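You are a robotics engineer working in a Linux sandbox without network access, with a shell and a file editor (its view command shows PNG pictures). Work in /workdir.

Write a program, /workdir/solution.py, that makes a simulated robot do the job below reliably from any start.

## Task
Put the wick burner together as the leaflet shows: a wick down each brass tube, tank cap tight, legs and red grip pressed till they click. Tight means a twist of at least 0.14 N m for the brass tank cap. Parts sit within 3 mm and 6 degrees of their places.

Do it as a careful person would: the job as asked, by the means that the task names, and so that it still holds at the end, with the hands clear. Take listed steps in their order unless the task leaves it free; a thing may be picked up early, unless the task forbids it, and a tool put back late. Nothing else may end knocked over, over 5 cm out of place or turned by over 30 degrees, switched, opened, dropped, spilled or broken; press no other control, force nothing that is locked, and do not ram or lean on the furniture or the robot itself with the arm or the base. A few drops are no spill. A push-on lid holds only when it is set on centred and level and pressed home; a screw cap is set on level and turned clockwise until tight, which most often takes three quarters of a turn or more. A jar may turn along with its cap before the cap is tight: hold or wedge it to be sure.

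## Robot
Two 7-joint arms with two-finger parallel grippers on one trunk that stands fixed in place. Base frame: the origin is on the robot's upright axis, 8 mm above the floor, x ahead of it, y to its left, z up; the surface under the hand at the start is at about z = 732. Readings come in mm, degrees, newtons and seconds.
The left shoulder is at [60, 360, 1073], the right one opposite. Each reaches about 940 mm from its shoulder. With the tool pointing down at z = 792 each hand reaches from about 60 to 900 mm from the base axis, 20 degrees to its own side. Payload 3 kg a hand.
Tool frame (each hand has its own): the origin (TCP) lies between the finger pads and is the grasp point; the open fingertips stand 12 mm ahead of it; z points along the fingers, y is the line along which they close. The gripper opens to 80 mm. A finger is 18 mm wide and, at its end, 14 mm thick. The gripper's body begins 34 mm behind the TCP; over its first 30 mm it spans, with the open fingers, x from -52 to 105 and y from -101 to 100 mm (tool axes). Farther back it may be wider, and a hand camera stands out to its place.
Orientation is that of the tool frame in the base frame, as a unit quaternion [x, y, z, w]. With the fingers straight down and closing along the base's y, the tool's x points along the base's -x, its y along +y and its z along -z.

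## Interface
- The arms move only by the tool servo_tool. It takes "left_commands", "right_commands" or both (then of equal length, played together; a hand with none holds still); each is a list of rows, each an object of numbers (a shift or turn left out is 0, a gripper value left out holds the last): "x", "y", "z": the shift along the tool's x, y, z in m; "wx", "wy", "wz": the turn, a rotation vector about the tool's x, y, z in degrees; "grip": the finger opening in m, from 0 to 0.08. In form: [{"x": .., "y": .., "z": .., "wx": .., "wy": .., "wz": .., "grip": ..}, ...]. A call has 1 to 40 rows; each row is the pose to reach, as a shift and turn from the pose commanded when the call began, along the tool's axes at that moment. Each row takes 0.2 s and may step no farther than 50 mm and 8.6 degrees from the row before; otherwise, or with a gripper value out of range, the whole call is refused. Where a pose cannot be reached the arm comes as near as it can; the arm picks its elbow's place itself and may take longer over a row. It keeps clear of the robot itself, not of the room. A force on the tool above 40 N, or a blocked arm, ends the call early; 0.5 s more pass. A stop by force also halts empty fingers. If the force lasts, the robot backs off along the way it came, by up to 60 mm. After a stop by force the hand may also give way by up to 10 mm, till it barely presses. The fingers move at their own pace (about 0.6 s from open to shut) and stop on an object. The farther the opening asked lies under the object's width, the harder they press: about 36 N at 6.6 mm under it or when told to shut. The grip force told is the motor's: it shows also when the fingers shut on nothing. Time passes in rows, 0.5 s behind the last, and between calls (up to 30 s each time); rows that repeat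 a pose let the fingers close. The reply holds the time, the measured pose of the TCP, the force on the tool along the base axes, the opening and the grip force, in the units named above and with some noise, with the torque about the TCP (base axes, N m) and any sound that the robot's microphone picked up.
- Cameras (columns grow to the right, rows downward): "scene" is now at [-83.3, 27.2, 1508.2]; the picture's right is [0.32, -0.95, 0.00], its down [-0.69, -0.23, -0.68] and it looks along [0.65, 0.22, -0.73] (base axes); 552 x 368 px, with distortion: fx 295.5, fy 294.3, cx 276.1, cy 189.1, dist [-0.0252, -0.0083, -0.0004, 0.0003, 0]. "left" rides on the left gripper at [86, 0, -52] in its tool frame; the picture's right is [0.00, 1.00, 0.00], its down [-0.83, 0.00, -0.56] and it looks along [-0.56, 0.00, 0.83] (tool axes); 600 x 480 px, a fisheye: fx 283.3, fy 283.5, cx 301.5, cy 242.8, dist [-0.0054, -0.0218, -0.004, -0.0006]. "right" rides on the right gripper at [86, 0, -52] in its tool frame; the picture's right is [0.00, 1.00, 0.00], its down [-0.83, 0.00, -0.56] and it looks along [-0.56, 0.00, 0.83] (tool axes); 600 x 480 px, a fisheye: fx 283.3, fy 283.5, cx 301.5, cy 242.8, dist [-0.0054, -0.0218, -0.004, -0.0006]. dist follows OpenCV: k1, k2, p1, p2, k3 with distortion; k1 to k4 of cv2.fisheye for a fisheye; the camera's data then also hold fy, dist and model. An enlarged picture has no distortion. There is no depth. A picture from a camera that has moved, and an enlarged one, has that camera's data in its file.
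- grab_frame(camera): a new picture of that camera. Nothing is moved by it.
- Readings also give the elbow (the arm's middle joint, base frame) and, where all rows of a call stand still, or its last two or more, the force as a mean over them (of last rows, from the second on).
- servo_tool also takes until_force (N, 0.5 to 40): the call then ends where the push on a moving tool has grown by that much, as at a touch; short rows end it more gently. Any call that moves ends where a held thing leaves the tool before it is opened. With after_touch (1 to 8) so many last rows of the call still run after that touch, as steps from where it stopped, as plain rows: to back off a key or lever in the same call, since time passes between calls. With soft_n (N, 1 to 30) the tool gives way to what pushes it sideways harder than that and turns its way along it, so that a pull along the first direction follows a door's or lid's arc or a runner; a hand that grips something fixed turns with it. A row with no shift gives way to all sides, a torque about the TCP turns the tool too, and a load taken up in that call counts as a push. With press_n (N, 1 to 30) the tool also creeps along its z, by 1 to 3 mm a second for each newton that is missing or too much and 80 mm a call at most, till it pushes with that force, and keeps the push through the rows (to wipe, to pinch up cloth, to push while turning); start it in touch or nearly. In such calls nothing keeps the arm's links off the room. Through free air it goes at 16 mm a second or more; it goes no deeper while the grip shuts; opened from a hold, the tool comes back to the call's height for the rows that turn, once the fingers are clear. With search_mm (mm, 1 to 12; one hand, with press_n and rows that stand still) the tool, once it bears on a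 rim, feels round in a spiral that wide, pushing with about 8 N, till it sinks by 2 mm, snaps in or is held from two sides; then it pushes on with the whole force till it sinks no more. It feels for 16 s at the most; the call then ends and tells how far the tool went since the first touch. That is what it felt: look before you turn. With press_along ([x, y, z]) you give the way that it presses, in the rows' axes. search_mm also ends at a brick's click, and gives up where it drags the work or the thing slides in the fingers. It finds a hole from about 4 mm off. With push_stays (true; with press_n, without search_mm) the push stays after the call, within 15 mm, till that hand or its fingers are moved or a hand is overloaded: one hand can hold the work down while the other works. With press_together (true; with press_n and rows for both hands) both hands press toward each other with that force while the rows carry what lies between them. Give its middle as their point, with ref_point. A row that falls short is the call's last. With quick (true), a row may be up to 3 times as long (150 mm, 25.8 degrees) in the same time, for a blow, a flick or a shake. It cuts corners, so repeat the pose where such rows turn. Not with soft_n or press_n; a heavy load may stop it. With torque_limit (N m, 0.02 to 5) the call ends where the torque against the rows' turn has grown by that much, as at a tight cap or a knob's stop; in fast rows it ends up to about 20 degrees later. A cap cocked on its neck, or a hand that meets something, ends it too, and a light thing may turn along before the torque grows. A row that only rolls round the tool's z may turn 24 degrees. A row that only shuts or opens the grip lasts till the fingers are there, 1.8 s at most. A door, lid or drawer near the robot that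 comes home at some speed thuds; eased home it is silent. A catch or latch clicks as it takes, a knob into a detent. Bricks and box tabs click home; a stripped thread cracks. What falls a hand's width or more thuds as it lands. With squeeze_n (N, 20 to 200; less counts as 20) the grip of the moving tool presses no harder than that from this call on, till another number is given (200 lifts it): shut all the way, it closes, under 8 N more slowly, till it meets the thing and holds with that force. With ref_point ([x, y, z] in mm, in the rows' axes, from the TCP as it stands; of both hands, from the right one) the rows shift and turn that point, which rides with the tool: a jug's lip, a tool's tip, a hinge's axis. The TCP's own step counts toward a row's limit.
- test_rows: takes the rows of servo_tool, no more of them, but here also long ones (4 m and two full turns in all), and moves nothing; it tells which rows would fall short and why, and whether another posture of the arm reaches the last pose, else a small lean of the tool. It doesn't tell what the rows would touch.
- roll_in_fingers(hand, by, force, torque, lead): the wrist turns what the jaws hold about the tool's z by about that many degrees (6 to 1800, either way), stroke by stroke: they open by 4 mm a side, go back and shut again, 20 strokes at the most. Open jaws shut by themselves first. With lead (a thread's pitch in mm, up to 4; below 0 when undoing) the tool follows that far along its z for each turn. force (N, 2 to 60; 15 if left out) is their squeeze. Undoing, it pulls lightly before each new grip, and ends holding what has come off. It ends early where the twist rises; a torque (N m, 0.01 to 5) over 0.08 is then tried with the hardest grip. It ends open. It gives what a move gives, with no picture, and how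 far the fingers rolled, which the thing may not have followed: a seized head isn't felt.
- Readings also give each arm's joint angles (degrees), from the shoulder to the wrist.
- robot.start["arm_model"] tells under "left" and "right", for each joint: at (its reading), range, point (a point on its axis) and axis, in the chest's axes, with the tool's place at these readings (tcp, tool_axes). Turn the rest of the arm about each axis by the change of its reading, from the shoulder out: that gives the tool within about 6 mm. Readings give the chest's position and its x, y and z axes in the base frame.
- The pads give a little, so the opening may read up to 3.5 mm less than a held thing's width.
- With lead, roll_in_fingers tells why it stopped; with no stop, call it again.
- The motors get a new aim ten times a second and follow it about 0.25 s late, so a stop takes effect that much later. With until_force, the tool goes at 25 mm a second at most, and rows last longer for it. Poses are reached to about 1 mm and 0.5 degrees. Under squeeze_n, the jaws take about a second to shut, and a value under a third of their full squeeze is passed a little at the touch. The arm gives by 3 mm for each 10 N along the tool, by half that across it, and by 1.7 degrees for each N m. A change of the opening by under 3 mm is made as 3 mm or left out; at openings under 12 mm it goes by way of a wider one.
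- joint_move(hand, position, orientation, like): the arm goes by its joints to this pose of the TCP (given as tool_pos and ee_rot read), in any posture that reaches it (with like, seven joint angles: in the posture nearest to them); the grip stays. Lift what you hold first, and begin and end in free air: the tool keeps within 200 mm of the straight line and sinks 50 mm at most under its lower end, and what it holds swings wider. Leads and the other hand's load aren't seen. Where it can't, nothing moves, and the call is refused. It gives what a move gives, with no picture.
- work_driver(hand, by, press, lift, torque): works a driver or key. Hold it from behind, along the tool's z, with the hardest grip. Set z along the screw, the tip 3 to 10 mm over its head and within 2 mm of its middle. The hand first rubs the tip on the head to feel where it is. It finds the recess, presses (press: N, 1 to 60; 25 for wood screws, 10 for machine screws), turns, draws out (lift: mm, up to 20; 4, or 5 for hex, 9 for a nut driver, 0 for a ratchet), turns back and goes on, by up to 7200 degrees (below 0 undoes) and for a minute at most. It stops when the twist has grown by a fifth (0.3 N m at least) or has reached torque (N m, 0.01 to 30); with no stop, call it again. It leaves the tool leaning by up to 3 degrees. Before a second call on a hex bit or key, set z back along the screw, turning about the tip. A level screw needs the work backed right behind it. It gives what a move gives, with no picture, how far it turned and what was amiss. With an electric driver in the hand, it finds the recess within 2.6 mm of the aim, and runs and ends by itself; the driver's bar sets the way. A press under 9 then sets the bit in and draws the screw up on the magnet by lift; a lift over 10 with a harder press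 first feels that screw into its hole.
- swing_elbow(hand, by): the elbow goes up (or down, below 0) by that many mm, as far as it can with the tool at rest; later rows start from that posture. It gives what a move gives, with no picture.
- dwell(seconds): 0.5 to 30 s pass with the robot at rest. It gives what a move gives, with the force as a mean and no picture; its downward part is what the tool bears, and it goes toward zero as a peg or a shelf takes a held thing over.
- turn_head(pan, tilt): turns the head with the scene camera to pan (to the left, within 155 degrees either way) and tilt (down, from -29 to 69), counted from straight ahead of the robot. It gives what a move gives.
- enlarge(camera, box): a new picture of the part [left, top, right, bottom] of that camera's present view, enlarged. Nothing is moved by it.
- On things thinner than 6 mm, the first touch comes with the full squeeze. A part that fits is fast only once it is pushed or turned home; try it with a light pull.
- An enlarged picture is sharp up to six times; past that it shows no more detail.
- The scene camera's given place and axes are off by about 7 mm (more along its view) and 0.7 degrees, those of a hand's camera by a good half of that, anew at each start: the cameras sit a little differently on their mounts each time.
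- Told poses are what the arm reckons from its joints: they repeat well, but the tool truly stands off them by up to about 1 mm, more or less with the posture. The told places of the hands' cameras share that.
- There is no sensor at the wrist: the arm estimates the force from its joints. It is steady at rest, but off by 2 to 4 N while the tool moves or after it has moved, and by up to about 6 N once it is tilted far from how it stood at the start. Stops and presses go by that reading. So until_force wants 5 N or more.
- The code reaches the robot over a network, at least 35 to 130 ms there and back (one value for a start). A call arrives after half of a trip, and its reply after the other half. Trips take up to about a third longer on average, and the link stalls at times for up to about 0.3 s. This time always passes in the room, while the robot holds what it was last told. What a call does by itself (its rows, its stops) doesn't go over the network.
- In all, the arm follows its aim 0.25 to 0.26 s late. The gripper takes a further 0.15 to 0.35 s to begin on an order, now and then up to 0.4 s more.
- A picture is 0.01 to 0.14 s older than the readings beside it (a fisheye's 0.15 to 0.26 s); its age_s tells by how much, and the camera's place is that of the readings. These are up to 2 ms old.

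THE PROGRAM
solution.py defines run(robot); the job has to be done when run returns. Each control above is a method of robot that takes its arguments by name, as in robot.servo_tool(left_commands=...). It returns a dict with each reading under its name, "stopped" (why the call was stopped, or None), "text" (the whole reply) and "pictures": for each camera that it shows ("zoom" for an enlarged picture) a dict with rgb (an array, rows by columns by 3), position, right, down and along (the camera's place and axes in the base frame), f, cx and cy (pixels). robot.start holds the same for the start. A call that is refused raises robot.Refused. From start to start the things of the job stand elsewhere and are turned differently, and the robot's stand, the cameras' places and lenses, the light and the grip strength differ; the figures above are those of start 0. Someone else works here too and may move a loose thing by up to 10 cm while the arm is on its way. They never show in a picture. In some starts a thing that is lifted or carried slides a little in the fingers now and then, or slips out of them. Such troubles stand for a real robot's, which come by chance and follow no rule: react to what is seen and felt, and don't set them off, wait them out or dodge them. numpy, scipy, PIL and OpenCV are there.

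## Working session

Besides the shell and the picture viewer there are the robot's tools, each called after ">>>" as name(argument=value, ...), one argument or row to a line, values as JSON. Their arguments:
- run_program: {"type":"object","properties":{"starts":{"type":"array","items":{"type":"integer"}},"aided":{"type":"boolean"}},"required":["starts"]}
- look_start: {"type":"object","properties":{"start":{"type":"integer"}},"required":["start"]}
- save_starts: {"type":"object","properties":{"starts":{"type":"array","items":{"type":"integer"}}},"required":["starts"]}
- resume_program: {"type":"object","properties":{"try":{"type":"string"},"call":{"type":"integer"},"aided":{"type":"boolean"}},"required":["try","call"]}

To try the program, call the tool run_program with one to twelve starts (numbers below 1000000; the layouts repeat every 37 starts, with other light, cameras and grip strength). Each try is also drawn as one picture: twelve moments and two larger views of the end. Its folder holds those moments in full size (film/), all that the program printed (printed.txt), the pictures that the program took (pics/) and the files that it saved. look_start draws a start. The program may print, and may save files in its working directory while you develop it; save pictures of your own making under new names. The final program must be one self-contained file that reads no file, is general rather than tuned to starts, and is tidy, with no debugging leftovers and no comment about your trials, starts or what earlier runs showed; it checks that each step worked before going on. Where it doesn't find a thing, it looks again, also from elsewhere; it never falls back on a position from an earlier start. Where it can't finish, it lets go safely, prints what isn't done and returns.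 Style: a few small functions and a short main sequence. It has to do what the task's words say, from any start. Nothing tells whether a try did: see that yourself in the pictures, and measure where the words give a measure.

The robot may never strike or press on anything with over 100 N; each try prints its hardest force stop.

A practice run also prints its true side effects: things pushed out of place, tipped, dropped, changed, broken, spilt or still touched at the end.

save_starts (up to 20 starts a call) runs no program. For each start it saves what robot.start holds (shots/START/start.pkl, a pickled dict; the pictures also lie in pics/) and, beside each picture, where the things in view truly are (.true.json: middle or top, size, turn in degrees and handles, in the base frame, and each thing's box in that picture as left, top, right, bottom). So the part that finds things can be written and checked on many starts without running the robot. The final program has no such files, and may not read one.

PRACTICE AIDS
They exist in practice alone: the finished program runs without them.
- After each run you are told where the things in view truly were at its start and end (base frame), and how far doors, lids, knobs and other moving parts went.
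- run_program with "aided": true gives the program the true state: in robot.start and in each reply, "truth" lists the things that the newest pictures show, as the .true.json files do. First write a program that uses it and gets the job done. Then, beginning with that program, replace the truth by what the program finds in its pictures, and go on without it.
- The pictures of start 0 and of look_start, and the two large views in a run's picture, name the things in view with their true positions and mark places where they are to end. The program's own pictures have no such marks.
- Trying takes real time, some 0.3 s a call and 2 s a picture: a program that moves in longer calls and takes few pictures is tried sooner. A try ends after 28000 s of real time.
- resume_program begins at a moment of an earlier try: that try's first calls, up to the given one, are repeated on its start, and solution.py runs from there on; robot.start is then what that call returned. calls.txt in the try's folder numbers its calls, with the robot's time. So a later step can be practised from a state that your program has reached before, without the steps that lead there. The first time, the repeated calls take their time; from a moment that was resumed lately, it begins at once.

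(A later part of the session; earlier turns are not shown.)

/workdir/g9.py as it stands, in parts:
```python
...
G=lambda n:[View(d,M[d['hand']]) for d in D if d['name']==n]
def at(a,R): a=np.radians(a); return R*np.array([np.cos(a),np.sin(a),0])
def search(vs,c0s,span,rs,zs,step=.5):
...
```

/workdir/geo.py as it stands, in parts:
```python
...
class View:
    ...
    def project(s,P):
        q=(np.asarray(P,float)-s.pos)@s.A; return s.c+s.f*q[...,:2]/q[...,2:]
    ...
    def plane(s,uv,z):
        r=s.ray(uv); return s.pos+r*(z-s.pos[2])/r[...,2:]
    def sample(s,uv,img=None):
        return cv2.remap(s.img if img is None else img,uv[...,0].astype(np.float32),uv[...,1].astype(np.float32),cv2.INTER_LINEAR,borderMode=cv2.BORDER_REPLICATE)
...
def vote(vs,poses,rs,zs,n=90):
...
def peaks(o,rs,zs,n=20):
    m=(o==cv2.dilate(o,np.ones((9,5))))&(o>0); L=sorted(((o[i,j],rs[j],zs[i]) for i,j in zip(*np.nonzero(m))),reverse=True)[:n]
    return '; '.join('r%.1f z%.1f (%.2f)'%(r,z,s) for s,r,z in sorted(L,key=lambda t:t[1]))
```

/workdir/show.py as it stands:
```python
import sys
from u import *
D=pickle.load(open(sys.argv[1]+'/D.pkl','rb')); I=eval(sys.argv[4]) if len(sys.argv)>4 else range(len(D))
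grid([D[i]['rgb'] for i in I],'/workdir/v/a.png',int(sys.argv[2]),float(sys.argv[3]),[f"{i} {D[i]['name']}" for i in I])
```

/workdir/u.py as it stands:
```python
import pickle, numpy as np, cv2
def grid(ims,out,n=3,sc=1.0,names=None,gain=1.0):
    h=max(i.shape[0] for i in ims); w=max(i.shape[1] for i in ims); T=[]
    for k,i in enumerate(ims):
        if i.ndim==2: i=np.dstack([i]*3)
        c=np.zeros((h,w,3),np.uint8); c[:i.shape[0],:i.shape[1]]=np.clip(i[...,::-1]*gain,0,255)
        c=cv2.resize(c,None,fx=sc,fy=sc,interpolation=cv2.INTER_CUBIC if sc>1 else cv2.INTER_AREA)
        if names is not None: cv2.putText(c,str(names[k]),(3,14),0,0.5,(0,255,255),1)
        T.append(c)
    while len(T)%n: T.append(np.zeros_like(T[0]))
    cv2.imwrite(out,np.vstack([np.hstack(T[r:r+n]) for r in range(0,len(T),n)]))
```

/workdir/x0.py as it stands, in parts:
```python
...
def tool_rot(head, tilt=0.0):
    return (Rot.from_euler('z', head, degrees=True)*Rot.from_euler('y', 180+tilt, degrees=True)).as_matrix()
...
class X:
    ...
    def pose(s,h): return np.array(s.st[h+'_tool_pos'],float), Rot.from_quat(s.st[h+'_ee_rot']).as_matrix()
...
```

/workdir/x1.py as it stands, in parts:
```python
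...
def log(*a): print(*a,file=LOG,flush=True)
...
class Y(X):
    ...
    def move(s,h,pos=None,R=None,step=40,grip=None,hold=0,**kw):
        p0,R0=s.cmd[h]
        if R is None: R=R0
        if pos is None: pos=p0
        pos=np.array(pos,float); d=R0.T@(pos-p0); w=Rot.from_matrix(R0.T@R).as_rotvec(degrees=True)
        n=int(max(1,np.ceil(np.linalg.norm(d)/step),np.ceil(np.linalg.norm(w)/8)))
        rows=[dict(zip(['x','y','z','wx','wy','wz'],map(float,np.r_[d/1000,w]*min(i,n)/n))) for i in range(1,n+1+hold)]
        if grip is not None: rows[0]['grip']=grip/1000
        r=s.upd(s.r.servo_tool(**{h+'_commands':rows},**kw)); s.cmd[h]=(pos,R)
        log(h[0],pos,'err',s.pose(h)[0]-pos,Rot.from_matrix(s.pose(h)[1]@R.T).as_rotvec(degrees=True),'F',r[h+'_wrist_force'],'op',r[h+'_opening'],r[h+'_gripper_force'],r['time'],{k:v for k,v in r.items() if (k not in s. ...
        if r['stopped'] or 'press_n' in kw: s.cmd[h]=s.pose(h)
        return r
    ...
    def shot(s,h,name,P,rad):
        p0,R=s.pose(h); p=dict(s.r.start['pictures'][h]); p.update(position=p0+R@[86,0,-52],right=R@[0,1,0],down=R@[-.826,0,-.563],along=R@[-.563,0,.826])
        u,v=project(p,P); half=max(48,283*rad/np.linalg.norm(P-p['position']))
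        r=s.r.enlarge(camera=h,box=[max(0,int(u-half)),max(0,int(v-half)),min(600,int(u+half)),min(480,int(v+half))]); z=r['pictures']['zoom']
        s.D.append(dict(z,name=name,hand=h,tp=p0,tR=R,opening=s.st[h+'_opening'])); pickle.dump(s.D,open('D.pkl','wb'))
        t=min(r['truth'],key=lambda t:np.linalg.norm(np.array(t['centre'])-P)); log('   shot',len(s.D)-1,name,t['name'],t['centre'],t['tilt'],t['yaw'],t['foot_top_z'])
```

View /workdir/v/a.png

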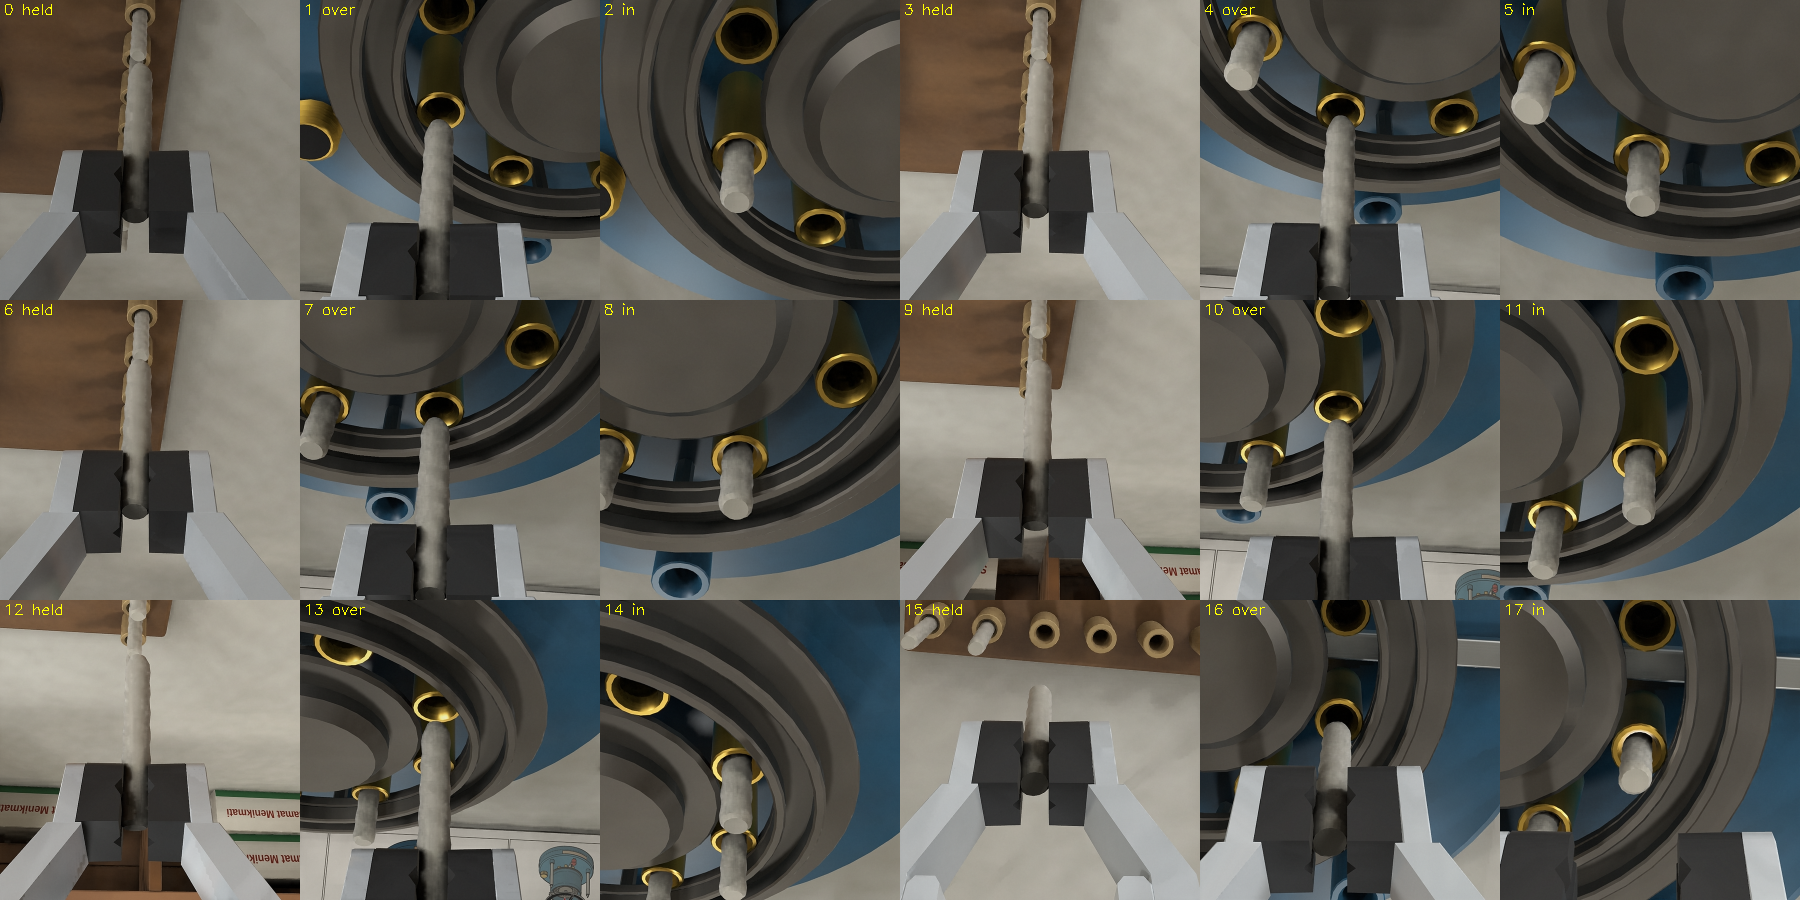

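```bash
cd /workdir
python3 - <<'E'
import sys; sys.path.insert(0,'/workdir')
import os; os.chdir('/workdir')
exec(open('g9.py').read().split("ims=[]")[0])
V=G('legs'); print(V[0].plane(np.array([515,365.]),755+136))
c=V[0].plane(np.array([515,365.]),755+136); c[2]=755; g,r,z,s=search(V,[c]*3,3,[7],np.arange(130,140,1.)); print(c+g,z,s)
V=G('ring'); c=np.array([708,243,755.]); g,r,z,s=search(V,[c]*3,24,np.arange(72,80,1.),[5.],1.5); print(c+g,r,z,s); c=c+g
g,r,z,s=search(V,[c]*3,2,np.arange(r-1,r+1.1,.5),np.arange(3,9,1.)); print(c+g,r,z,s); c=c+g
rs=np.arange(65,100,.2); zs=np.arange(-2,12,.5); print('   ',peaks(vote(V,[c]*3,rs,zs,90),rs,zs,6))
ims=[]
for z in (6,24):
  for v in V:
    g=np.mgrid[-120:120:.5,-120:120:.5]; P=c+g[1][...,None]*at(0,1)-g[0][...,None]*at(90,1)+[0,0,z]
    im=v.sample(v.project(P),v.rgb); im[::40,::4]=im[::4,::40]=(0,255,0); ims.append(im)
grid(ims,'v/a.png',3,1,None,1.6)
E
```

```text
[ 557.69 -371.69  891.  ]
[ 557.19 -372.19  755.  ] 134.0 2.304409641293441
[699.  241.5 755. ] 76.0 5.0 2.076786918477221
[698.5 242.5 755. ] 76.0 6.0 2.306836379411409
    r74.0 z3.0 (2.30); r76.0 z6.0 (2.34); r85.2 z5.5 (0.10); r87.8 z-2.0 (0.48); r93.6 z6.0 (2.11); r95.4 z5.0 (1.80)
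```

View /workdir/v/a.png

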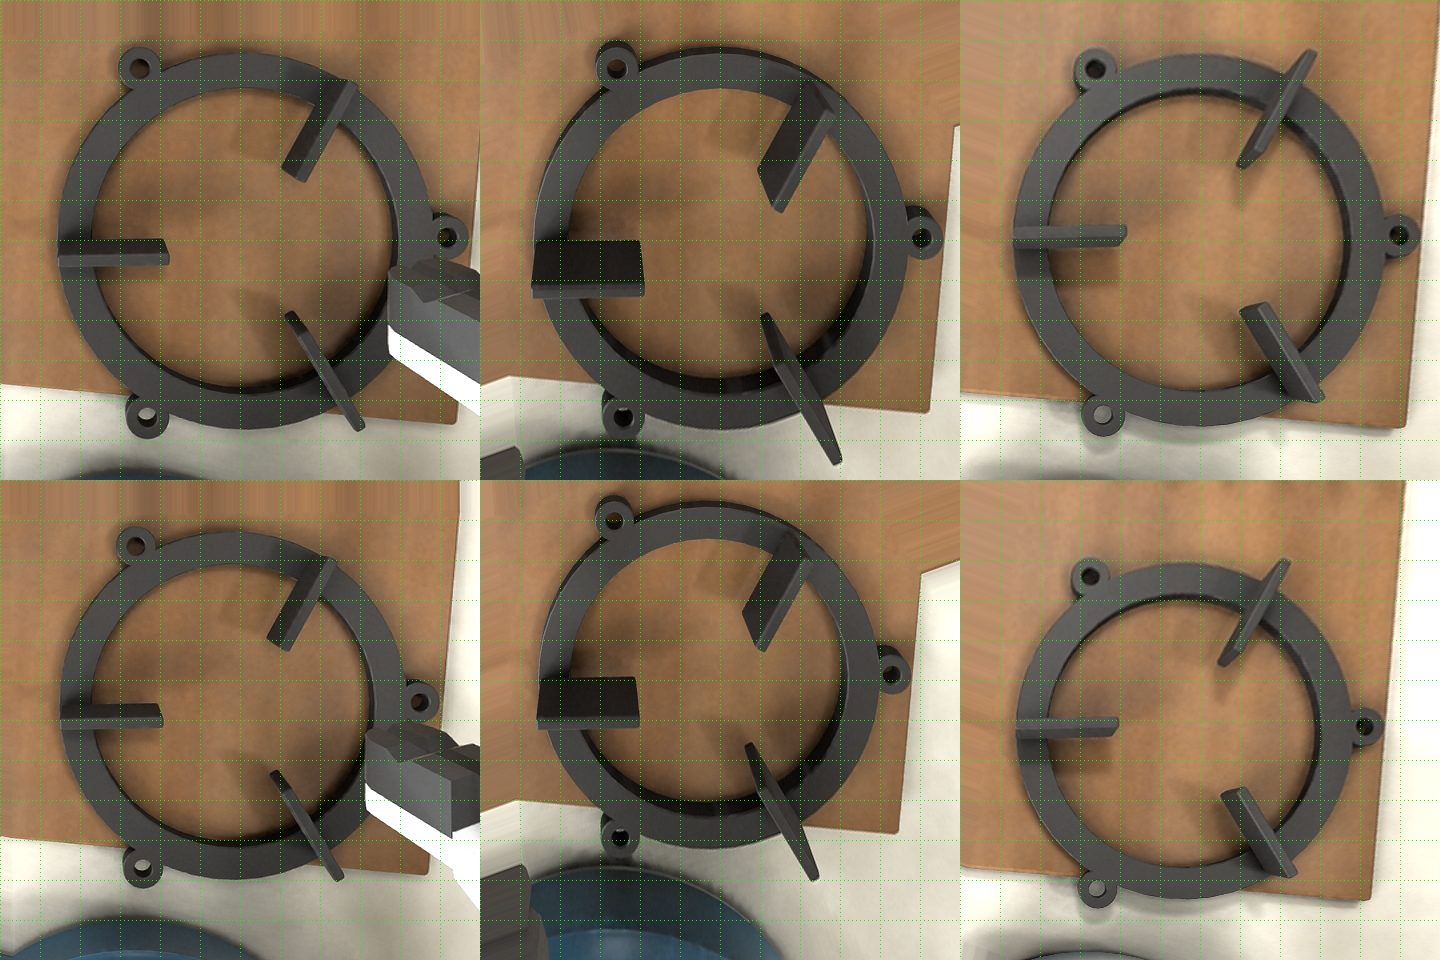

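```bash
cd /workdir; cat x0.py x1.py > solution.py; cat >> solution.py <<'E'
def run(robot):
    x=Y(robot); Z=np.array([0,0,1.])
    x.move('left',[520,60,1050],tool_rot(0))
    x.move('right',[520,-300,1000],tool_rot(90,-56))
    for head in (0,-90):
        x.move('left',None,tool_rot(head)); x.shot('right','hand',np.array([520,60,1130]),150); x.D[-1]['other']=x.pose('left')
        x.shot('right','hand',np.array([520,60,1080]),70); x.D[-1]['other']=x.pose('left')
    x.move('left',[520,0,1100],tool_rot(-90,-80),grip=10); x.shot('right','hand',np.array([520,40,1090]),130); x.D[-1]['other']=x.pose('left')
    pickle.dump(x.D,open('D.pkl','wb'))
E
```

```text
(no output)
```

>>> run_program(
  starts=[7],
  aided=true,
)

```text
start 7: the program ran to its end; ended at 12 s after 10 calls; force stops 0; side effects: none; picture: runs/007_start7/film.png
truly, at the start (base frame, mm): wick burner tank middle [645.0, -5.0, 789.0], turned -93.0 degrees; cotton wick middle [602.0, 432.0, 780.0], turned -5.0 degrees; cotton wick middle [632.0, 430.0, 780.0], turned -5.0 degrees; cotton wick middle [662.0, 427.0, 780.0], turned -5.0 degrees; cotton wick middle [692.0, 424.0, 780.0], turned -5.0 degrees; cotton wick middle [722.0, 422.0, 780.0], turned -5.0 degrees; cotton wick middle [752.0, 419.0, 780.0], turned -5.0 degrees; cotton wick middle [782.0, 417.0, 780.0], turned -5.0 degrees; cotton wick middle [812.0, 414.0, 780.0], turned -5.0 degrees; small pierced sleeve middle [493.0, -337.0, 783.0], turned -112.0 degrees; large pierced sleeve middle [701.0, -221.0, 787.0], turned 175.0 degrees; burner jacket middle [715.0, -386.0, 799.0], turned 8.0 degrees; flame spreader middle [575.0, -225.0, 768.0], turned 175.0 degrees; pan ring middle [708.0, 243.0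, 767.0], turned -89.0 degrees; burner leg middle [529.0, -411.0, 832.0], turned 175.0 degrees; burner leg middle [578.0, -416.0, 832.0], turned 175.0 degrees
truly, at the end (base frame, mm): wick burner tank middle [645.0, -5.0, 789.0], turned -93.0 degrees; cotton wick middle [602.0, 432.0, 780.0], turned -5.0 degrees; cotton wick middle [632.0, 430.0, 780.0], turned -5.0 degrees; cotton wick middle [662.0, 427.0, 780.0], turned -5.0 degrees; cotton wick middle [692.0, 424.0, 780.0], turned -5.0 degrees; cotton wick middle [722.0, 422.0, 780.0], turned -5.0 degrees; cotton wick middle [752.0, 419.0, 780.0], turned -5.0 degrees; cotton wick middle [782.0, 417.0, 780.0], turned -5.0 degrees; cotton wick middle [812.0, 414.0, 780.0], turned -5.0 degrees; small pierced sleeve middle [493.0, -337.0, 783.0], turned -112.0 degrees; large pierced sleeve middle [701.0, -221.0, 787.0], turned 175.0 degrees; burner jacket middle [715.0, -386.0, 799.0], turned 8.0 degrees; flame spreader middle [575.0, -225.0, 768.0], turned 175.0 degrees; pan ring middle [708.0, 243.0, 767.0], turned -89.0 degrees; burner leg middle [529.0, -411.0, 832.0], turned 175.0 degrees; burner leg middle [578.0, -416.0, 832.0], turned 175.0 degrees
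```

```bash
cd /workdir; R=$(ls -d runs/* | tail -1); grep -v shot $R/log.txt | cut -c1-260 | tr -s ' '; python3 - <<E
from geo import *
D=pickle.load(open('$R/D.pkl','rb')); M=pickle.load(open('M2.pkl','rb')); ims=[]
for i,ax in [(0,(0,2)),(2,(1,2)),(4,(1,0))]:
    v=View(D[i],M['right']); p,R=D[i]['other']
    g=np.mgrid[-220:40:.45,-130:130:.45] if i<4 else np.mgrid[-120:140:.45,-130:130:.45]
    P=p+g[1][...,None]*R[:,ax[0]]+g[0][...,None]*R[:,ax[1]]+(i==4)*-45*R[:,2]
    im=v.sample(v.project(P),v.rgb)
    for k in range(-220,141,20):
        r=int((k-g[0][0,0])/.45); c=int((k+130)/.45)
        if 0<=r<im.shape[0]: im[r,::5]=(255,0,0); cv2.putText(im,str(k),(0,r),0,.35,(255,0,0),1)
        if 0<=c<im.shape[1]: im[::5,c]=(255,0,0); cv2.putText(im,str(k),(c,10),0,.35,(255,0,0),1)
    ims.append(im)
grid(ims,'v/a.png',3)
E
```

```text
l [ 520. 60. 1050.] err [-0.8 -0.4 -0.1] [0.23 0. 0. ] F [-1.5, 0.3, -1.4] op 80.0 0.1 2.0 {}
r [ 520. -300. 1000.] err [-0.1 0.5 -0.4] [0.03 0.07 0.22] F [-3.8, 2.3, 1.4] op 80.0 0.1 5.1 {}
l [ 520. 60. 1050.] err [-0.2 0.3 0.4] [0. 0. 0.] F [-0.5, 0.3, 0.0] op 80.0 0.1 5.9 {'left_mean force': [-0.4, 0.24, -0.11], 'right_mean force': [-3.86, 1.83, 1.27]}
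l [ 520. 60. 1050.] err [-0.3 0.5 0.3] [ 0.08 0.24 -0.16] F [2.3, 1.7, 0.7] op 80.0 0.1 9.0 {}
l [ 520. 0. 1100.] err [-0.5 0.7 -0.2] [ 0.15 -0.07 0.17] F [0.1, 0.6, -1.3] op 10.2 0.2 11.7 {}
```

View /workdir/v/a.png

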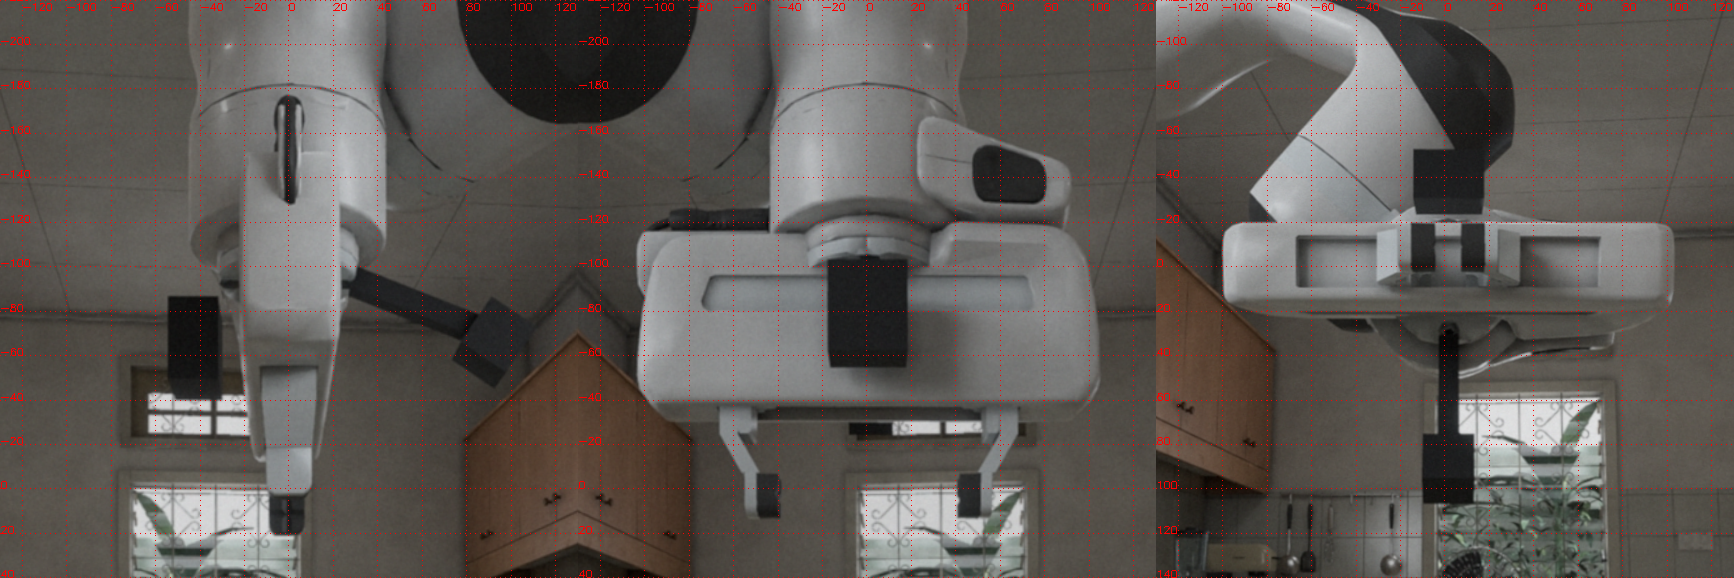

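```bash
cd /workdir
python3 - <<'E'
s=open('/workdir/x1.py').read()
a=s.index("        log(h[0],pos"); b=s.index("        if r['stopped'] or")
s=s[:a]+"""        ex={k:v for k,v in r.items() if (k not in s.r.start and 'allow' not in k and 'mean' not in k) or (k=='stopped' and v)}
        if kw or ex or grip==0: log(h[0],s.pose(h)[0],'e',(s.pose(h)[0]-pos).round(1),'F',r[h+'_wrist_force'],'T',r[h+'_ft_torque'],'op',r[h+'_opening'],r[h+'_gripper_force'],ex or '')
"""+s[b:]
open('/workdir/x1.py','w').write(s)
E
cat x0.py x1.py > solution.py; cat >> solution.py <<'E'
def run(robot):
    x=Y(robot); h='right'; Z=np.array([0,0,1.]); C=np.array([645.6,-5.7,745]); yaw=-93.6
    at=lambda a,R,z=0: np.array([R*np.cos(np.radians(a)),R*np.sin(np.radians(a)),z])
    x.move('left',[450,450,1090])
    def up(z=1010): p=x.cmd[h][0].copy(); p[2]=z; x.move(h,p,step=25)
    def over(p,R,**k): x.move(h,[p[0],p[1],x.cmd[h][0][2]],R,**k)
    def pick(n,p,R,op,sq,c,rad):
        log('--',n); p=np.array(p,float); up(); over(p,R,grip=op); x.move(h,p+30*Z); x.move(h,p,step=5,until_force=8); x.move(h,grip=0,squeeze_n=sq); up()
        x.shot(h,n,x.pose(h)[0]+c,rad)
    def put(n,p,R,op,c,rad,hov=20,f=8):
        over(p,R); x.move(h,p+hov*Z); x.shot(h,n,x.pose(h)[0]+c,rad); x.move(h,p-4*Z,step=2,until_force=f)
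        if op: x.move(h,grip=op); x.move(h,p+40*Z); x.shot(h,n,p+c,rad)
    pick('grip',[557.5,-167,755+22],tool_rot(-70),30,200,-12*Z,25)
    p=C+at(yaw+270,101,53.5+22); put('grip',p,tool_rot(yaw+90),0,-15*Z,25)
    x.move(h,hold=12,press_n=28); x.move(h,grip=28); x.move(h,p+40*Z); x.shot(h,'grip',p-10*Z,25)
    pick('cap',[610.5,-171.5,755+17],tool_rot(-55,-10),40,60,-10*Z,25)
    p=C+at(yaw+30,101,47+17); put('cap',p,tool_rot(yaw+30,-10),38,-12*Z,25)
    x.move(h,None,tool_rot(yaw+30+32)); x.move(h,p+8*Z,step=4,until_force=8)
    for k in range(8):
        x.move(h,grip=0,squeeze_n=40); stop=False
        for j in range(1,5):
            r=x.move(h,None,tool_rot(yaw+30+32-16*j),torque_limit=.25)
            if r['stopped']: stop=True; break
        x.move(h,grip=37); x.move(h,p+(8-.5*k)*Z,tool_rot(yaw+30+32))
        if stop: break
    x.move(h,None,tool_rot(yaw+30)); x.move(h,p+40*Z); x.shot(h,'cap',p-12*Z,25)
    pick('small',[488,-337,812],tool_rot(80),78,30,-25*Z,50)
    put('small',C+[0,0,80+61],tool_rot(0),70,-25*Z,50)
    pick('spreader',[575.5,-226,755+26],tool_rot(-60),28,40,-15*Z,40)
    put('spreader',C+[0,0,144-8+26],tool_rot(0),28,-15*Z,40)
    pick('large',np.array([700,-221.5,755+60])+at(180,56),tool_rot(-90),14,200,at(0,56,-28),75)
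    put('large',C+at(-90,56,80+60),tool_rot(0),10,at(90,56,-28),75,hov=90)
    pick('jacket',np.array([715.5,-386.5,755+84])+at(-90,67),tool_rot(0),14,200,at(90,67,-40),90)
    put('jacket',C+at(-90,67,80+84),tool_rot(0),10,at(90,67,-40),90,hov=90)
    for L,hd,a,hd2 in [((528.7,-412),-50,210,yaw+30),((578.5,-416.3),45,330,yaw+150),((557.2,-372.2),0,90,yaw+90)]:
        pick('leg',[*L,755+130],tool_rot(hd),22,200,-55*Z,75)
        p=C+at(yaw+a,101,47+122); put('leg',p,tool_rot(hd2),0,-115*Z,30,hov=28)
        x.move(h,hold=12,press_n=28); x.move(h,grip=22); x.move(h,p+40*Z); x.shot(h,'leg',p-100*Z,30)
    up(); x.move(h,[450,-400,1090],tool_rot(0)); h='left'
    pick('ring',np.array([698.5,242.5,755+12.5])+at(91,84.5),tool_rot(1),28,200,at(271,84,-5),100)
    put('ring',C+at(yaw+180,84.5,175.5+12.5),tool_rot(yaw+90),26,at(271,84,-5),100)
E
```

```text
(no output)
```

>>> run_program(
  starts=[7],
  aided=true,
)

```text
start 7: the program crashed; ended at 184 s after 130 calls; force stops 1, the hardest at 40 N; side effects: stove outer is still touched; picture: runs/008_start7/film.png
truly, at the start (base frame, mm): wick burner tank middle [645.0, -5.0, 789.0], turned -93.0 degrees; cotton wick middle [602.0, 432.0, 780.0], turned -5.0 degrees; cotton wick middle [632.0, 430.0, 780.0], turned -5.0 degrees; cotton wick middle [662.0, 427.0, 780.0], turned -5.0 degrees; cotton wick middle [692.0, 424.0, 780.0], turned -5.0 degrees; cotton wick middle [722.0, 422.0, 780.0], turned -5.0 degrees; cotton wick middle [752.0, 419.0, 780.0], turned -5.0 degrees; cotton wick middle [782.0, 417.0, 780.0], turned -5.0 degrees; cotton wick middle [812.0, 414.0, 780.0], turned -5.0 degrees; small pierced sleeve middle [493.0, -337.0, 783.0], turned -112.0 degrees; large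 pierced sleeve middle [701.0, -221.0, 787.0], turned 175.0 degrees; burner jacket middle [715.0, -386.0, 799.0], turned 8.0 degrees; flame spreader middle [575.0, -225.0, 768.0], turned 175.0 degrees; pan ring middle [708.0, 243.0, 767.0], turned -89.0 degrees; burner leg middle [529.0, -411.0, 832.0], turned 175.0 degrees; burner leg middle [578.0, -416.0, 832.0], turned 175.0 degrees
truly, at the end (base frame, mm): wick burner tank middle [646.0, -7.0, 789.0], turned -94.0 degrees; cotton wick middle [602.0, 432.0, 780.0], turned -5.0 degrees; cotton wick middle [632.0, 430.0, 780.0], turned -5.0 degrees; cotton wick middle [662.0, 427.0, 780.0], turned -5.0 degrees; cotton wick middle [692.0, 424.0, 780.0], turned -5.0 degrees; cotton wick middle [722.0, 422.0, 780.0], turned -5.0 degrees; cotton wick middle [752.0, 419.0, 780.0], turned -5.0 degrees; cotton wick middle [782.0, 417.0, 780.0], turned -5.0 degrees; cotton wick middle [812.0, 414.0, 780.0], turned -5.0 degrees; small pierced sleeve middle [493.0, -337.0, 783.0], turned -112.0 degrees; large pierced sleeve middle [648.0, -7.0, 947.0], turned -97.0 degrees; burner jacket middle [715.0, -386.0, 799.0], turned 8.0 degrees; flame spreader middle [646.0, -6.0, 846.0], turned -130.0 degrees; pan ring middle [708.0, 243.0, 767.0], turned -89.0 degrees; burner leg middle [529.0, -412.0, 832.0], turned 175.0 degrees; burner leg middle [578.0, -416.0, 832.0], turned 175.0 degrees
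Traceback (most recent call last):
  File "solution.py", line 96, in run
    put('large',C+at(-90,56,80+60),tool_rot(0),10,at(90,56,-28),75,hov=90)
    ~~~^^^^^^^^^^^^^^^^^^^^^^^^^^^^^^^^^^^^^^^^^^^^^^^^^^^^^^^^^^^^^^^^^^^
  File "solution.py", line 75, in put
    over(p,R); x.move(h,p+hov*Z); x.shot(h,n,x.pose(h)[0]+c,rad); x.move(h,p-4*Z,step=2,until_force=f)
                                                                  ~~~~~~^^^^^^^^^^^^^^^^^^^^^^^^^^^^^^
  File "solution.py", line 48, in move
    r=s.upd(s.r.servo_tool(**{h+'_commands':rows},**kw)); s.cmd[h]=(pos,R)
            ~~~~~~~~~~~~~~^^^^^^^^^^^^^^^^^^^^^^^^^^^^^
Refused: the rows must be a list of 1 to 40 entries
```

```bash
cd /workdir; R=$(ls -d runs/* | tail -1); cut -c1-330 $R/log.txt | tr -s ' ' | tr -d ','; python3 show.py $R 6 .5
```

```text
-- grip
r [ 557.6 -166.8 777. ] e [0.1 0.2 0. ] F [-1.8 0.5 2.6] T [-0.09 -0.21 -0.21] op 30.1 0.1 
r [ 557.6 -166.9 777. ] e [0.1 0.1 0. ] F [-2.0 0.6 2.8] T [-0.09 -0.22 -0.2] op 19.5 27.1 
 shot 0 grip flame spreader [575.0 -225.0 768.0] 0 175.0 [755.0 782.0]
 shot 1 grip wick burner tank [645.0 -5.0 789.0] 0 -93.0 [745.0 833.0]
r [545.3 0.9 822.6] e [0.5 0.3 6.1] F [-0.3 -0.7 1.8] T [-0.09 -0.04 0.01] op 19.5 27.4 {'stopped': "stopped in row 12 (right hand): the force on the tool changed by as much as was asked; the commanded pose now lies on the row's line as far along as the tool got" 'stopped in row 12 (right hand)': "the force on the tool c
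r [546.4 0.6 820.2] e [ 1.1 -0.3 -2.4] F [-8.7 -7.8 29.6] T [-0.19 -0.08 -0.07] op 19.2 26.7 {'heard': 'snap'}
 shot 2 grip wick burner tank [645.0 -5.0 789.0] 0 -94.0 [745.0 833.0]
-- cap
r [ 608.7 -170.9 769. ] e [-1.8 0.6 -3. ] F [-2.9 0.5 1.0] T [-0.04 -0.32 -0.13] op 40.3 0.0 {'stopped': "stopped in row 6 (right hand): the force on the tool changed by as much as was asked; the commanded pose now lies on the row's line as far along as the tool got" 'stopped in row 6 (right hand)': "the force on the too
r [ 608.8 -171.9 769.3] e [ 0.1 -1. 0.3] F [-4.1 -0.5 1.0] T [-0.03 -0.38 -0.1] op 29.8 26.5 
 shot 3 cap large pierced sleeve [701.0 -221.0 787.0] 0 175.0 [755.0 819.0]
 shot 4 cap wick burner tank [645.0 -5.0 789.0] 0 -94.0 [745.0 833.0]
r [690.1 -95.8 819. ] e [-0.4 0.4 14. ] F [-1.2 -0.2 4.4] T [-0.06 -0.12 -0.04] op 29.4 27.0 {'stopped': "stopped in row 7 (right hand): the force on the tool changed by as much as was asked; the commanded pose now lies on the row's line as far along as the tool got" 'stopped in row 7 (right hand)': "the force on the tool
 shot 5 cap wick burner tank [645.0 -6.0 789.0] 0 -94.0 [745.0 833.0]
r [691. -96.8 816.9] e [ 0.5 -0.6 -0.1] F [-2.9 0.3 0.5] T [-0.04 -0.28 -0.02] op 37.4 0.0 
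r [691.1 -96.7 816.7] e [ 0.6 -0.5 -0.3] F [-3.0 0.2 0.4] T [-0.03 -0.29 -0.01] op 29.4 26.8 
r [690.8 -97.1 816.6] e [ 0.3 -0.9 -0.4] F [-1.5 -1.7 1.5] T [0.13 -0.16 -0.11] op 29.4 27.3 
r [690.5 -97.3 816.5] e [-0. -1.1 -0.5] F [-1.3 0.2 1.7] T [-0.05 0.06 -0.1] op 29.4 27.4 
r [690.5 -97.5 816.4] e [-0. -1.3 -0.6] F [-4.5 -1.0 -0.2] T [0.08 -0.17 -0.02] op 29.4 27.1 
r [690.5 -97.4 816.3] e [-0. -1.2 -0.7] F [-6.2 -1.3 2.0] T [0.03 -0.29 -0.03] op 29.4 26.8 
r [690.8 -96.8 816.9] e [ 0.3 -0.6 -0.1] F [-2.9 0.0 -1.0] T [-0.02 -0.34 -0.07] op 29.8 26.8 
r [690.7 -97. 816.8] e [ 0.2 -0.8 -0.2] F [-0.7 -0.3 -0.7] T [0.04 -0.04 -0.07] op 29.8 27.0 
r [690.5 -97.1 816.7] e [-0. -0.9 -0.3] F [-0.9 -1.8 -0.5] T [0.02 -0.17 -0.12] op 29.8 27.2 
r [690.3 -97.2 816.5] e [-0.2 -1. -0.5] F [-3.9 -2.4 0.8] T [0.07 -0.15 -0.16] op 29.8 27.1 
r [690.3 -97.1 816.4] e [-0.2 -0.9 -0.6] F [-5.4 -1.1 1.6] T [-0.05 -0.22 -0.07] op 29.8 26.3 
r [690.9 -97.2 815.8] e [ 0.4 -1. -0.7] F [-0.9 0.8 -0.3] T [-0.2 -0.09 -0.09] op 30.1 26.8 
r [690.7 -97.4 815.7] e [ 0.2 -1.2 -0.8] F [-2.1 -2.5 -0.3] T [0.05 -0.27 -0.02] op 30.1 27.1 
r [690.5 -97.6 815.6] e [-0. -1.4 -0.9] F [-1.3 -4.2 0.1] T [0.02 -0.12 -0.13] op 30.1 26.5 
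r [690.3 -97.4 816. ] e [-0.2 -1.2 -0.5] F [-4.0 -2.1 0.0] T [0.01 -0.3 -0.02] op 30.1 27.1 
r [690.3 -97.3 815.8] e [-0.2 -1.1 -0.7] F [-4.7 0.7 0.1] T [-0.1 -0.19 -0.04] op 30.1 27.2 
r [690.2 -96.7 815.7] e [-0.3 -0.5 -0.3] F [-2.1 -0.4 -0.7] T [0.06 -0.21 -0.11] op 30.4 27.2 
r [690.1 -96.7 815.6] e [-0.4 -0.5 -0.4] F [-1.0 1.3 -0.2] T [0.11 0.0 -0.06] op 30.1 28.0 
r [690.2 -96.7 815.5] e [-0.3 -0.5 -0.5] F [-3.7 -1.0 -1.1] T [0.13 -0.19 -0.11] op 30.1 27.0 
r [690.1 -96.8 815.3] e [-0.4 -0.6 -0.7] F [-0.8 3.4 1.7] T [-0.08 -0.27 -0.01] op 30.1 27.4 
r [690.2 -96.8 815.2] e [-0.3 -0.6 -0.8] F [0.8 0.3 1.0] T [-0.01 -0.11 -0.09] op 30.1 27.6 
r [690.7 -97.1 815. ] e [ 0.2 -0.9 -0.5] F [-2.3 0.5 0.0] T [-0.08 -0.27 -0.1] op 30.1 27.3 
r [690.6 -97.2 814.9] e [ 0.1 -1. -0.6] F [-0.4 -0.3 0.6] T [-0.02 -0.09 -0.23] op 30.1 26.9 
r [690.5 -97.3 814.8] e [-0. -1.1 -0.7] F [-1.6 0.8 0.5] T [-0.1 -0.16 -0.06] op 30.1 27.4 
r [690.4 -97.3 814.6] e [-0.1 -1.1 -0.9] F [-1.3 0.7 0.6] T [-0.09 -0.12 -0.07] op 30.1 27.2 
r [690.8 -97.2 814.5] e [ 0.3 -1. -1. ] F [-1.6 1.8 -3.3] T [-0.19 -0.14 -0.02] op 30.1 26.7 
r [691.2 -97.1 814.4] e [ 0.7 -0.9 -0.6] F [-0.1 0.8 -0.5] T [-0.18 0.13 -0.09] op 30.1 26.7 
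r [691.1 -97.3 814.3] e [ 0.6 -1.1 -0.7] F [-0.9 -0.3 -0.6] T [-0.08 -0.1 -0.05] op 30.1 27.0 
r [691. -97.3 814.2] e [ 0.5 -1.1 -0.8] F [-2.3 -0.4 2.5] T [-0.01 -0.12 -0.07] op 30.1 26.9 
r [690.8 -97.3 814.1] e [ 0.3 -1.1 -0.9] F [-2.3 -0.9 -0.1] T [0.03 -0.28 -0.12] op 30.1 27.2 
r [690.4 -97.5 814. ] e [-0.1 -1.3 -1. ] F [-0.8 0.0 -2.4] T [-0.11 -0.17 -0.12] op 30.1 27.0 
r [691.1 -96.9 814.3] e [ 0.6 -0.7 -0.2] F [-0.3 -0.5 -0.7] T [-0.12 -0.1 -0.12] op 29.4 26.5 
r [691.1 -97. 814.2] e [ 0.6 -0.8 -0.3] F [-1.7 -1.6 0.5] T [0.06 -0.21 -0.1] op 29.4 27.3 
r [690.9 -97.3 814.2] e [ 0.4 -1.1 -0.3] F [-1.4 1.2 0.0] T [-0.1 -0.08 -0.09] op 29.4 26.4 
r [690.8 -97.3 814. ] e [ 0.3 -1.1 -0.5] F [-3.8 0.1 0.5] T [-0.1 -0.33 -0.04] op 29.4 26.9 
r [690.7 -97.3 813.9] e [ 0.2 -1.1 -0.6] F [-0.5 -0.5 0.1] T [0.02 -0.05 -0.15] op 29.4 27.1 
r [690.2 -97. 813.7] e [-0.3 -0.8 -0.3] F [-2.4 0.4 0.4] T [-0.05 -0.09 0.0] op 29.4 27.0 
r [690.3 -97. 813.6] e [-0.2 -0.8 -0.4] F [-0.7 1.1 0.8] T [-0.26 0.02 -0.07] op 29.4 27.0 
r [690.4 -96.9 813.5] e [-0.1 -0.7 -0.5] F [-0.7 -0.6 -0.1] T [-0.02 0.0 -0.09] op 29.4 26.9 
r [690.4 -96.9 813.4] e [-0.1 -0.7 -0.6] F [-1.2 0.1 1.4] T [-0.03 -0.06 -0.07] op 29.4 27.1 
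r [690.5 -96.9 813.2] e [-0. -0.7 -0.8] F [-1.9 -0.3 -0.2] T [0.01 -0.17 0.04] op 29.4 26.4 
 shot 6 cap wick burner tank [646.0 -7.0 789.0] 0 -94.0 [745.0 833.0]
-- small
r [ 489. -337.1 855. ] e [ 1. -0.1 13. ] F [-2.2 0.7 1.9] T [-0.12 -0.42 -0.04] op 77.8 0.0 {'stopped': 'stopped in row 5 (right hand): the force on the tool passed its limit at 40 N (the readings are from after the stop); the commanded pose is now the measured one' 'stops so far': '1 the hardest at 40 N' 'stopped in r
r [ 488.9 -336.9 854.2] e [ 0.9 0.1 42.2] F [-1.6 -0.7 2.5] T [-0.1 -0.2 -0.15] op 77.8 0.0 {'stopped': "stopped in row 3 (right hand): the force on the tool changed by as much as was asked; the commanded pose now lies on the row's line as far along as the tool got" 'stops so far': '1 the hardest at 40 N' 'stopped in r
r [ 488.8 -337.4 854.8] e [-0.1 -0.5 0.6] F [-1.9 1.5 4.2] T [-0.2 -0.35 -0.05] op 0.0 21.0 {'stops so far': '1 the hardest at 40 N'}
r [ 490.3 -338.1 1009.8] e [ 1.4 -1.2 -0.2] F [-0.9 0.6 0.2] T [-0.13 -0.05 -0.3] op 0.0 20.7 {'stops so far': '1 the hardest at 40 N'}
 shot 7 small burner leg [529.0 -411.0 832.0] 0 175.0 [763.0 902.0]
r [ 647.4 -6.8 1009.7] e [ 1.8 -1.1 -0.3] F [0.5 -1.3 -1.0] T [0.09 0.03 -0.04] op 0.0 21.0 {'stops so far': '1 the hardest at 40 N'}
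r [645.7 -6.2 905.4] e [ 0.1 -0.5 -0.6] F [-1.5 -0.4 2.2] T [-0.1 -0.17 -0.04] op 0.0 20.8 {'stops so far': '1 the hardest at 40 N'}
 shot 8 small wick burner tank [646.0 -7.0 789.0] 0 -94.0 [745.0 833.0]
r [645.4 -6.2 881.5] e [-0.2 -0.5 -0.5] F [-1.3 0.3 -0.1] T [-0.08 -0.13 -0.08] op 0.0 21.2 {'stops so far': '1 the hardest at 40 N'}
r [645.4 -6.2 881.5] e [-0.2 -0.5 -0.5] F [-1.2 0.2 -0.1] T [-0.07 -0.12 -0.08] op 69.8 0.0 {'stops so far': '1 the hardest at 40 N'}
r [645.9 -6.2 925.1] e [ 0.3 -0.5 -0.9] F [0.5 -1.0 1.6] T [-0.03 0.02 -0.2] op 69.8 0.1 {'stops so far': '1 the hardest at 40 N'}
 shot 9 small wick burner tank [646.0 -7.0 789.0] 0 -94.0 [745.0 833.0]
-- spreader
r [ 646.9 -7. 1009.3] e [ 1.3 -1.3 -0.7] F [-1.8 -0.6 -0.9] T [-0.06 -0.15 -0.14] op 69.8 0.0 {'stops so far': '1 the hardest at 40 N'}
r [ 577.7 -226.1 1009.5] e [ 2.2 -0.1 -0.5] F [-1.2 -0.3 -0.1] T [-0.06 -0.13 -0.04] op 28.2 0.0 {'stops so far': '1 the hardest at 40 N'}
r [ 574.1 -226.4 810.5] e [-1.4 -0.4 -0.5] F [-2.0 0.3 1.4] T [-0.04 -0.21 -0.1] op 28.2 0.1 {'stops so far': '1 the hardest at 40 N'}
r [ 575.2 -225.4 784.2] e [-0.3 0.6 3.2] F [-1.1 0.8 7.6] T [0.06 -0.73 -0.22] op 28.2 0.1 {'stops so far': '1 the hardest at 40 N'}
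r [ 575.5 -225.6 784.1] e [0. 0.4 3.1] F [-0.8 0.8 7.5] T [0.07 -0.77 -0.21] op 14.4 26.9 {'stops so far': '1 the hardest at 40 N'}
r [ 576.9 -226.9 1009.3] e [ 1.4 -0.9 -0.7] F [-0.6 -0.1 1.2] T [-0.04 0.05 -0.16] op 14.4 26.7 {'stops so far': '1 the hardest at 40 N'}
 shot 10 spreader flame spreader [576.0 -226.0 994.0] 1 171.0 [979.0 1008.0]
r [ 647.1 -6.5 1009.6] e [ 1.5 -0.8 -0.4] F [-1.8 -1.4 0.3] T [0.02 -0.23 -0.06] op 14.4 26.9 {'stops so far': '1 the hardest at 40 N'}
r [646.1 -6.3 926.4] e [ 0.5 -0.6 -0.6] F [-0.4 -0.5 0.2] T [0.01 -0.04 -0.14] op 14.4 26.9 {'stops so far': '1 the hardest at 40 N'}
 shot 11 spreader flame spreader [645.0 -6.0 911.0] 0 -129.0 [897.0 924.0]
r [645.8 -6.3 902.3] e [ 0.2 -0.6 -0.7] F [-1.4 1.4 -0.6] T [-0.18 -0.15 -0.01] op 14.4 27.0 {'stops so far': '1 the hardest at 40 N'}
r [645.8 -6.4 902.3] e [ 0.2 -0.7 -0.7] F [-1.4 1.4 -0.1] T [-0.19 -0.14 -0.01] op 28.5 0.2 {'stops so far': '1 the hardest at 40 N'}
r [646. -6.6 946.6] e [ 0.4 -0.9 -0.4] F [-2.0 2.2 -0.9] T [-0.3 -0.2 -0.05] op 28.5 0.1 {'stops so far': '1 the hardest at 40 N'}
 shot 12 spreader flame spreader [646.0 -6.0 846.0] 0 -130.0 [833.0 860.0]
-- large
r [ 646.7 -6.6 1009. ] e [ 1.1 -0.9 -1. ] F [-2.3 1.6 -0.6] T [-0.18 -0.3 -0.02] op 28.5 0.1 {'stops so far': '1 the hardest at 40 N'}
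r [ 645.3 -223. 1008.4] e [ 1.3 -1.5 -1.6] F [-2.1 -0.1 0.1] T [0.0 -0.25 -0.05] op 14.4 0.0 {'stops so far': '1 the hardest at 40 N'}
r [ 643.1 -222. 844.2] e [-0.9 -0.5 -0.8] F [-0.8 -0.8 1.6] T [-0.05 -0.06 -0.15] op 14.4 0.0 {'stops so far': '1 the hardest at 40 N'}
r [ 642.8 -221.8 813.4] e [-1.2 -0.3 -1.6] F [-1.8 -0.2 0.7] T [0.02 -0.2 -0.16] op 14.4 0.3 {'stops so far': '1 the hardest at 40 N'}
r [ 643. -221.3 813.9] e [-1. 0.2 -1.1] F [-1.4 1.0 2.5] T [-0.01 -0.39 -0.08] op 2.9 27.0 {'stops so far': '1 the hardest at 40 N'}
r [ 645.1 -222.8 1007.9] e [ 1.1 -1.3 -2.1] F [-0.3 -0.3 -1.0] T [0.11 0.14 -0.02] op 2.9 26.9 {'stops so far': '1 the hardest at 40 N'}
 shot 13 large large pierced sleeve [700.0 -224.0 980.0] 2 173.0 [946.0 1014.0]
r [ 647.2 -62.8 1008.8] e [ 1.6 -1.1 -1.2] F [1.0 0.2 -0.8] T [-0.17 0.04 -0.11] op 2.9 26.9 {'stops so far': '1 the hardest at 40 N'}
r [647.2 -62.2 974.6] e [ 1.6 -0.5 -0.4] F [-1.1 0.1 -0.8] T [-0.14 -0.16 -0.14] op 2.9 26.7 {'stops so far': '1 the hardest at 40 N'}
 shot 14 large large pierced sleeve [648.0 -6.0 948.0] 1 -97.0 [915.0 980.0]
```

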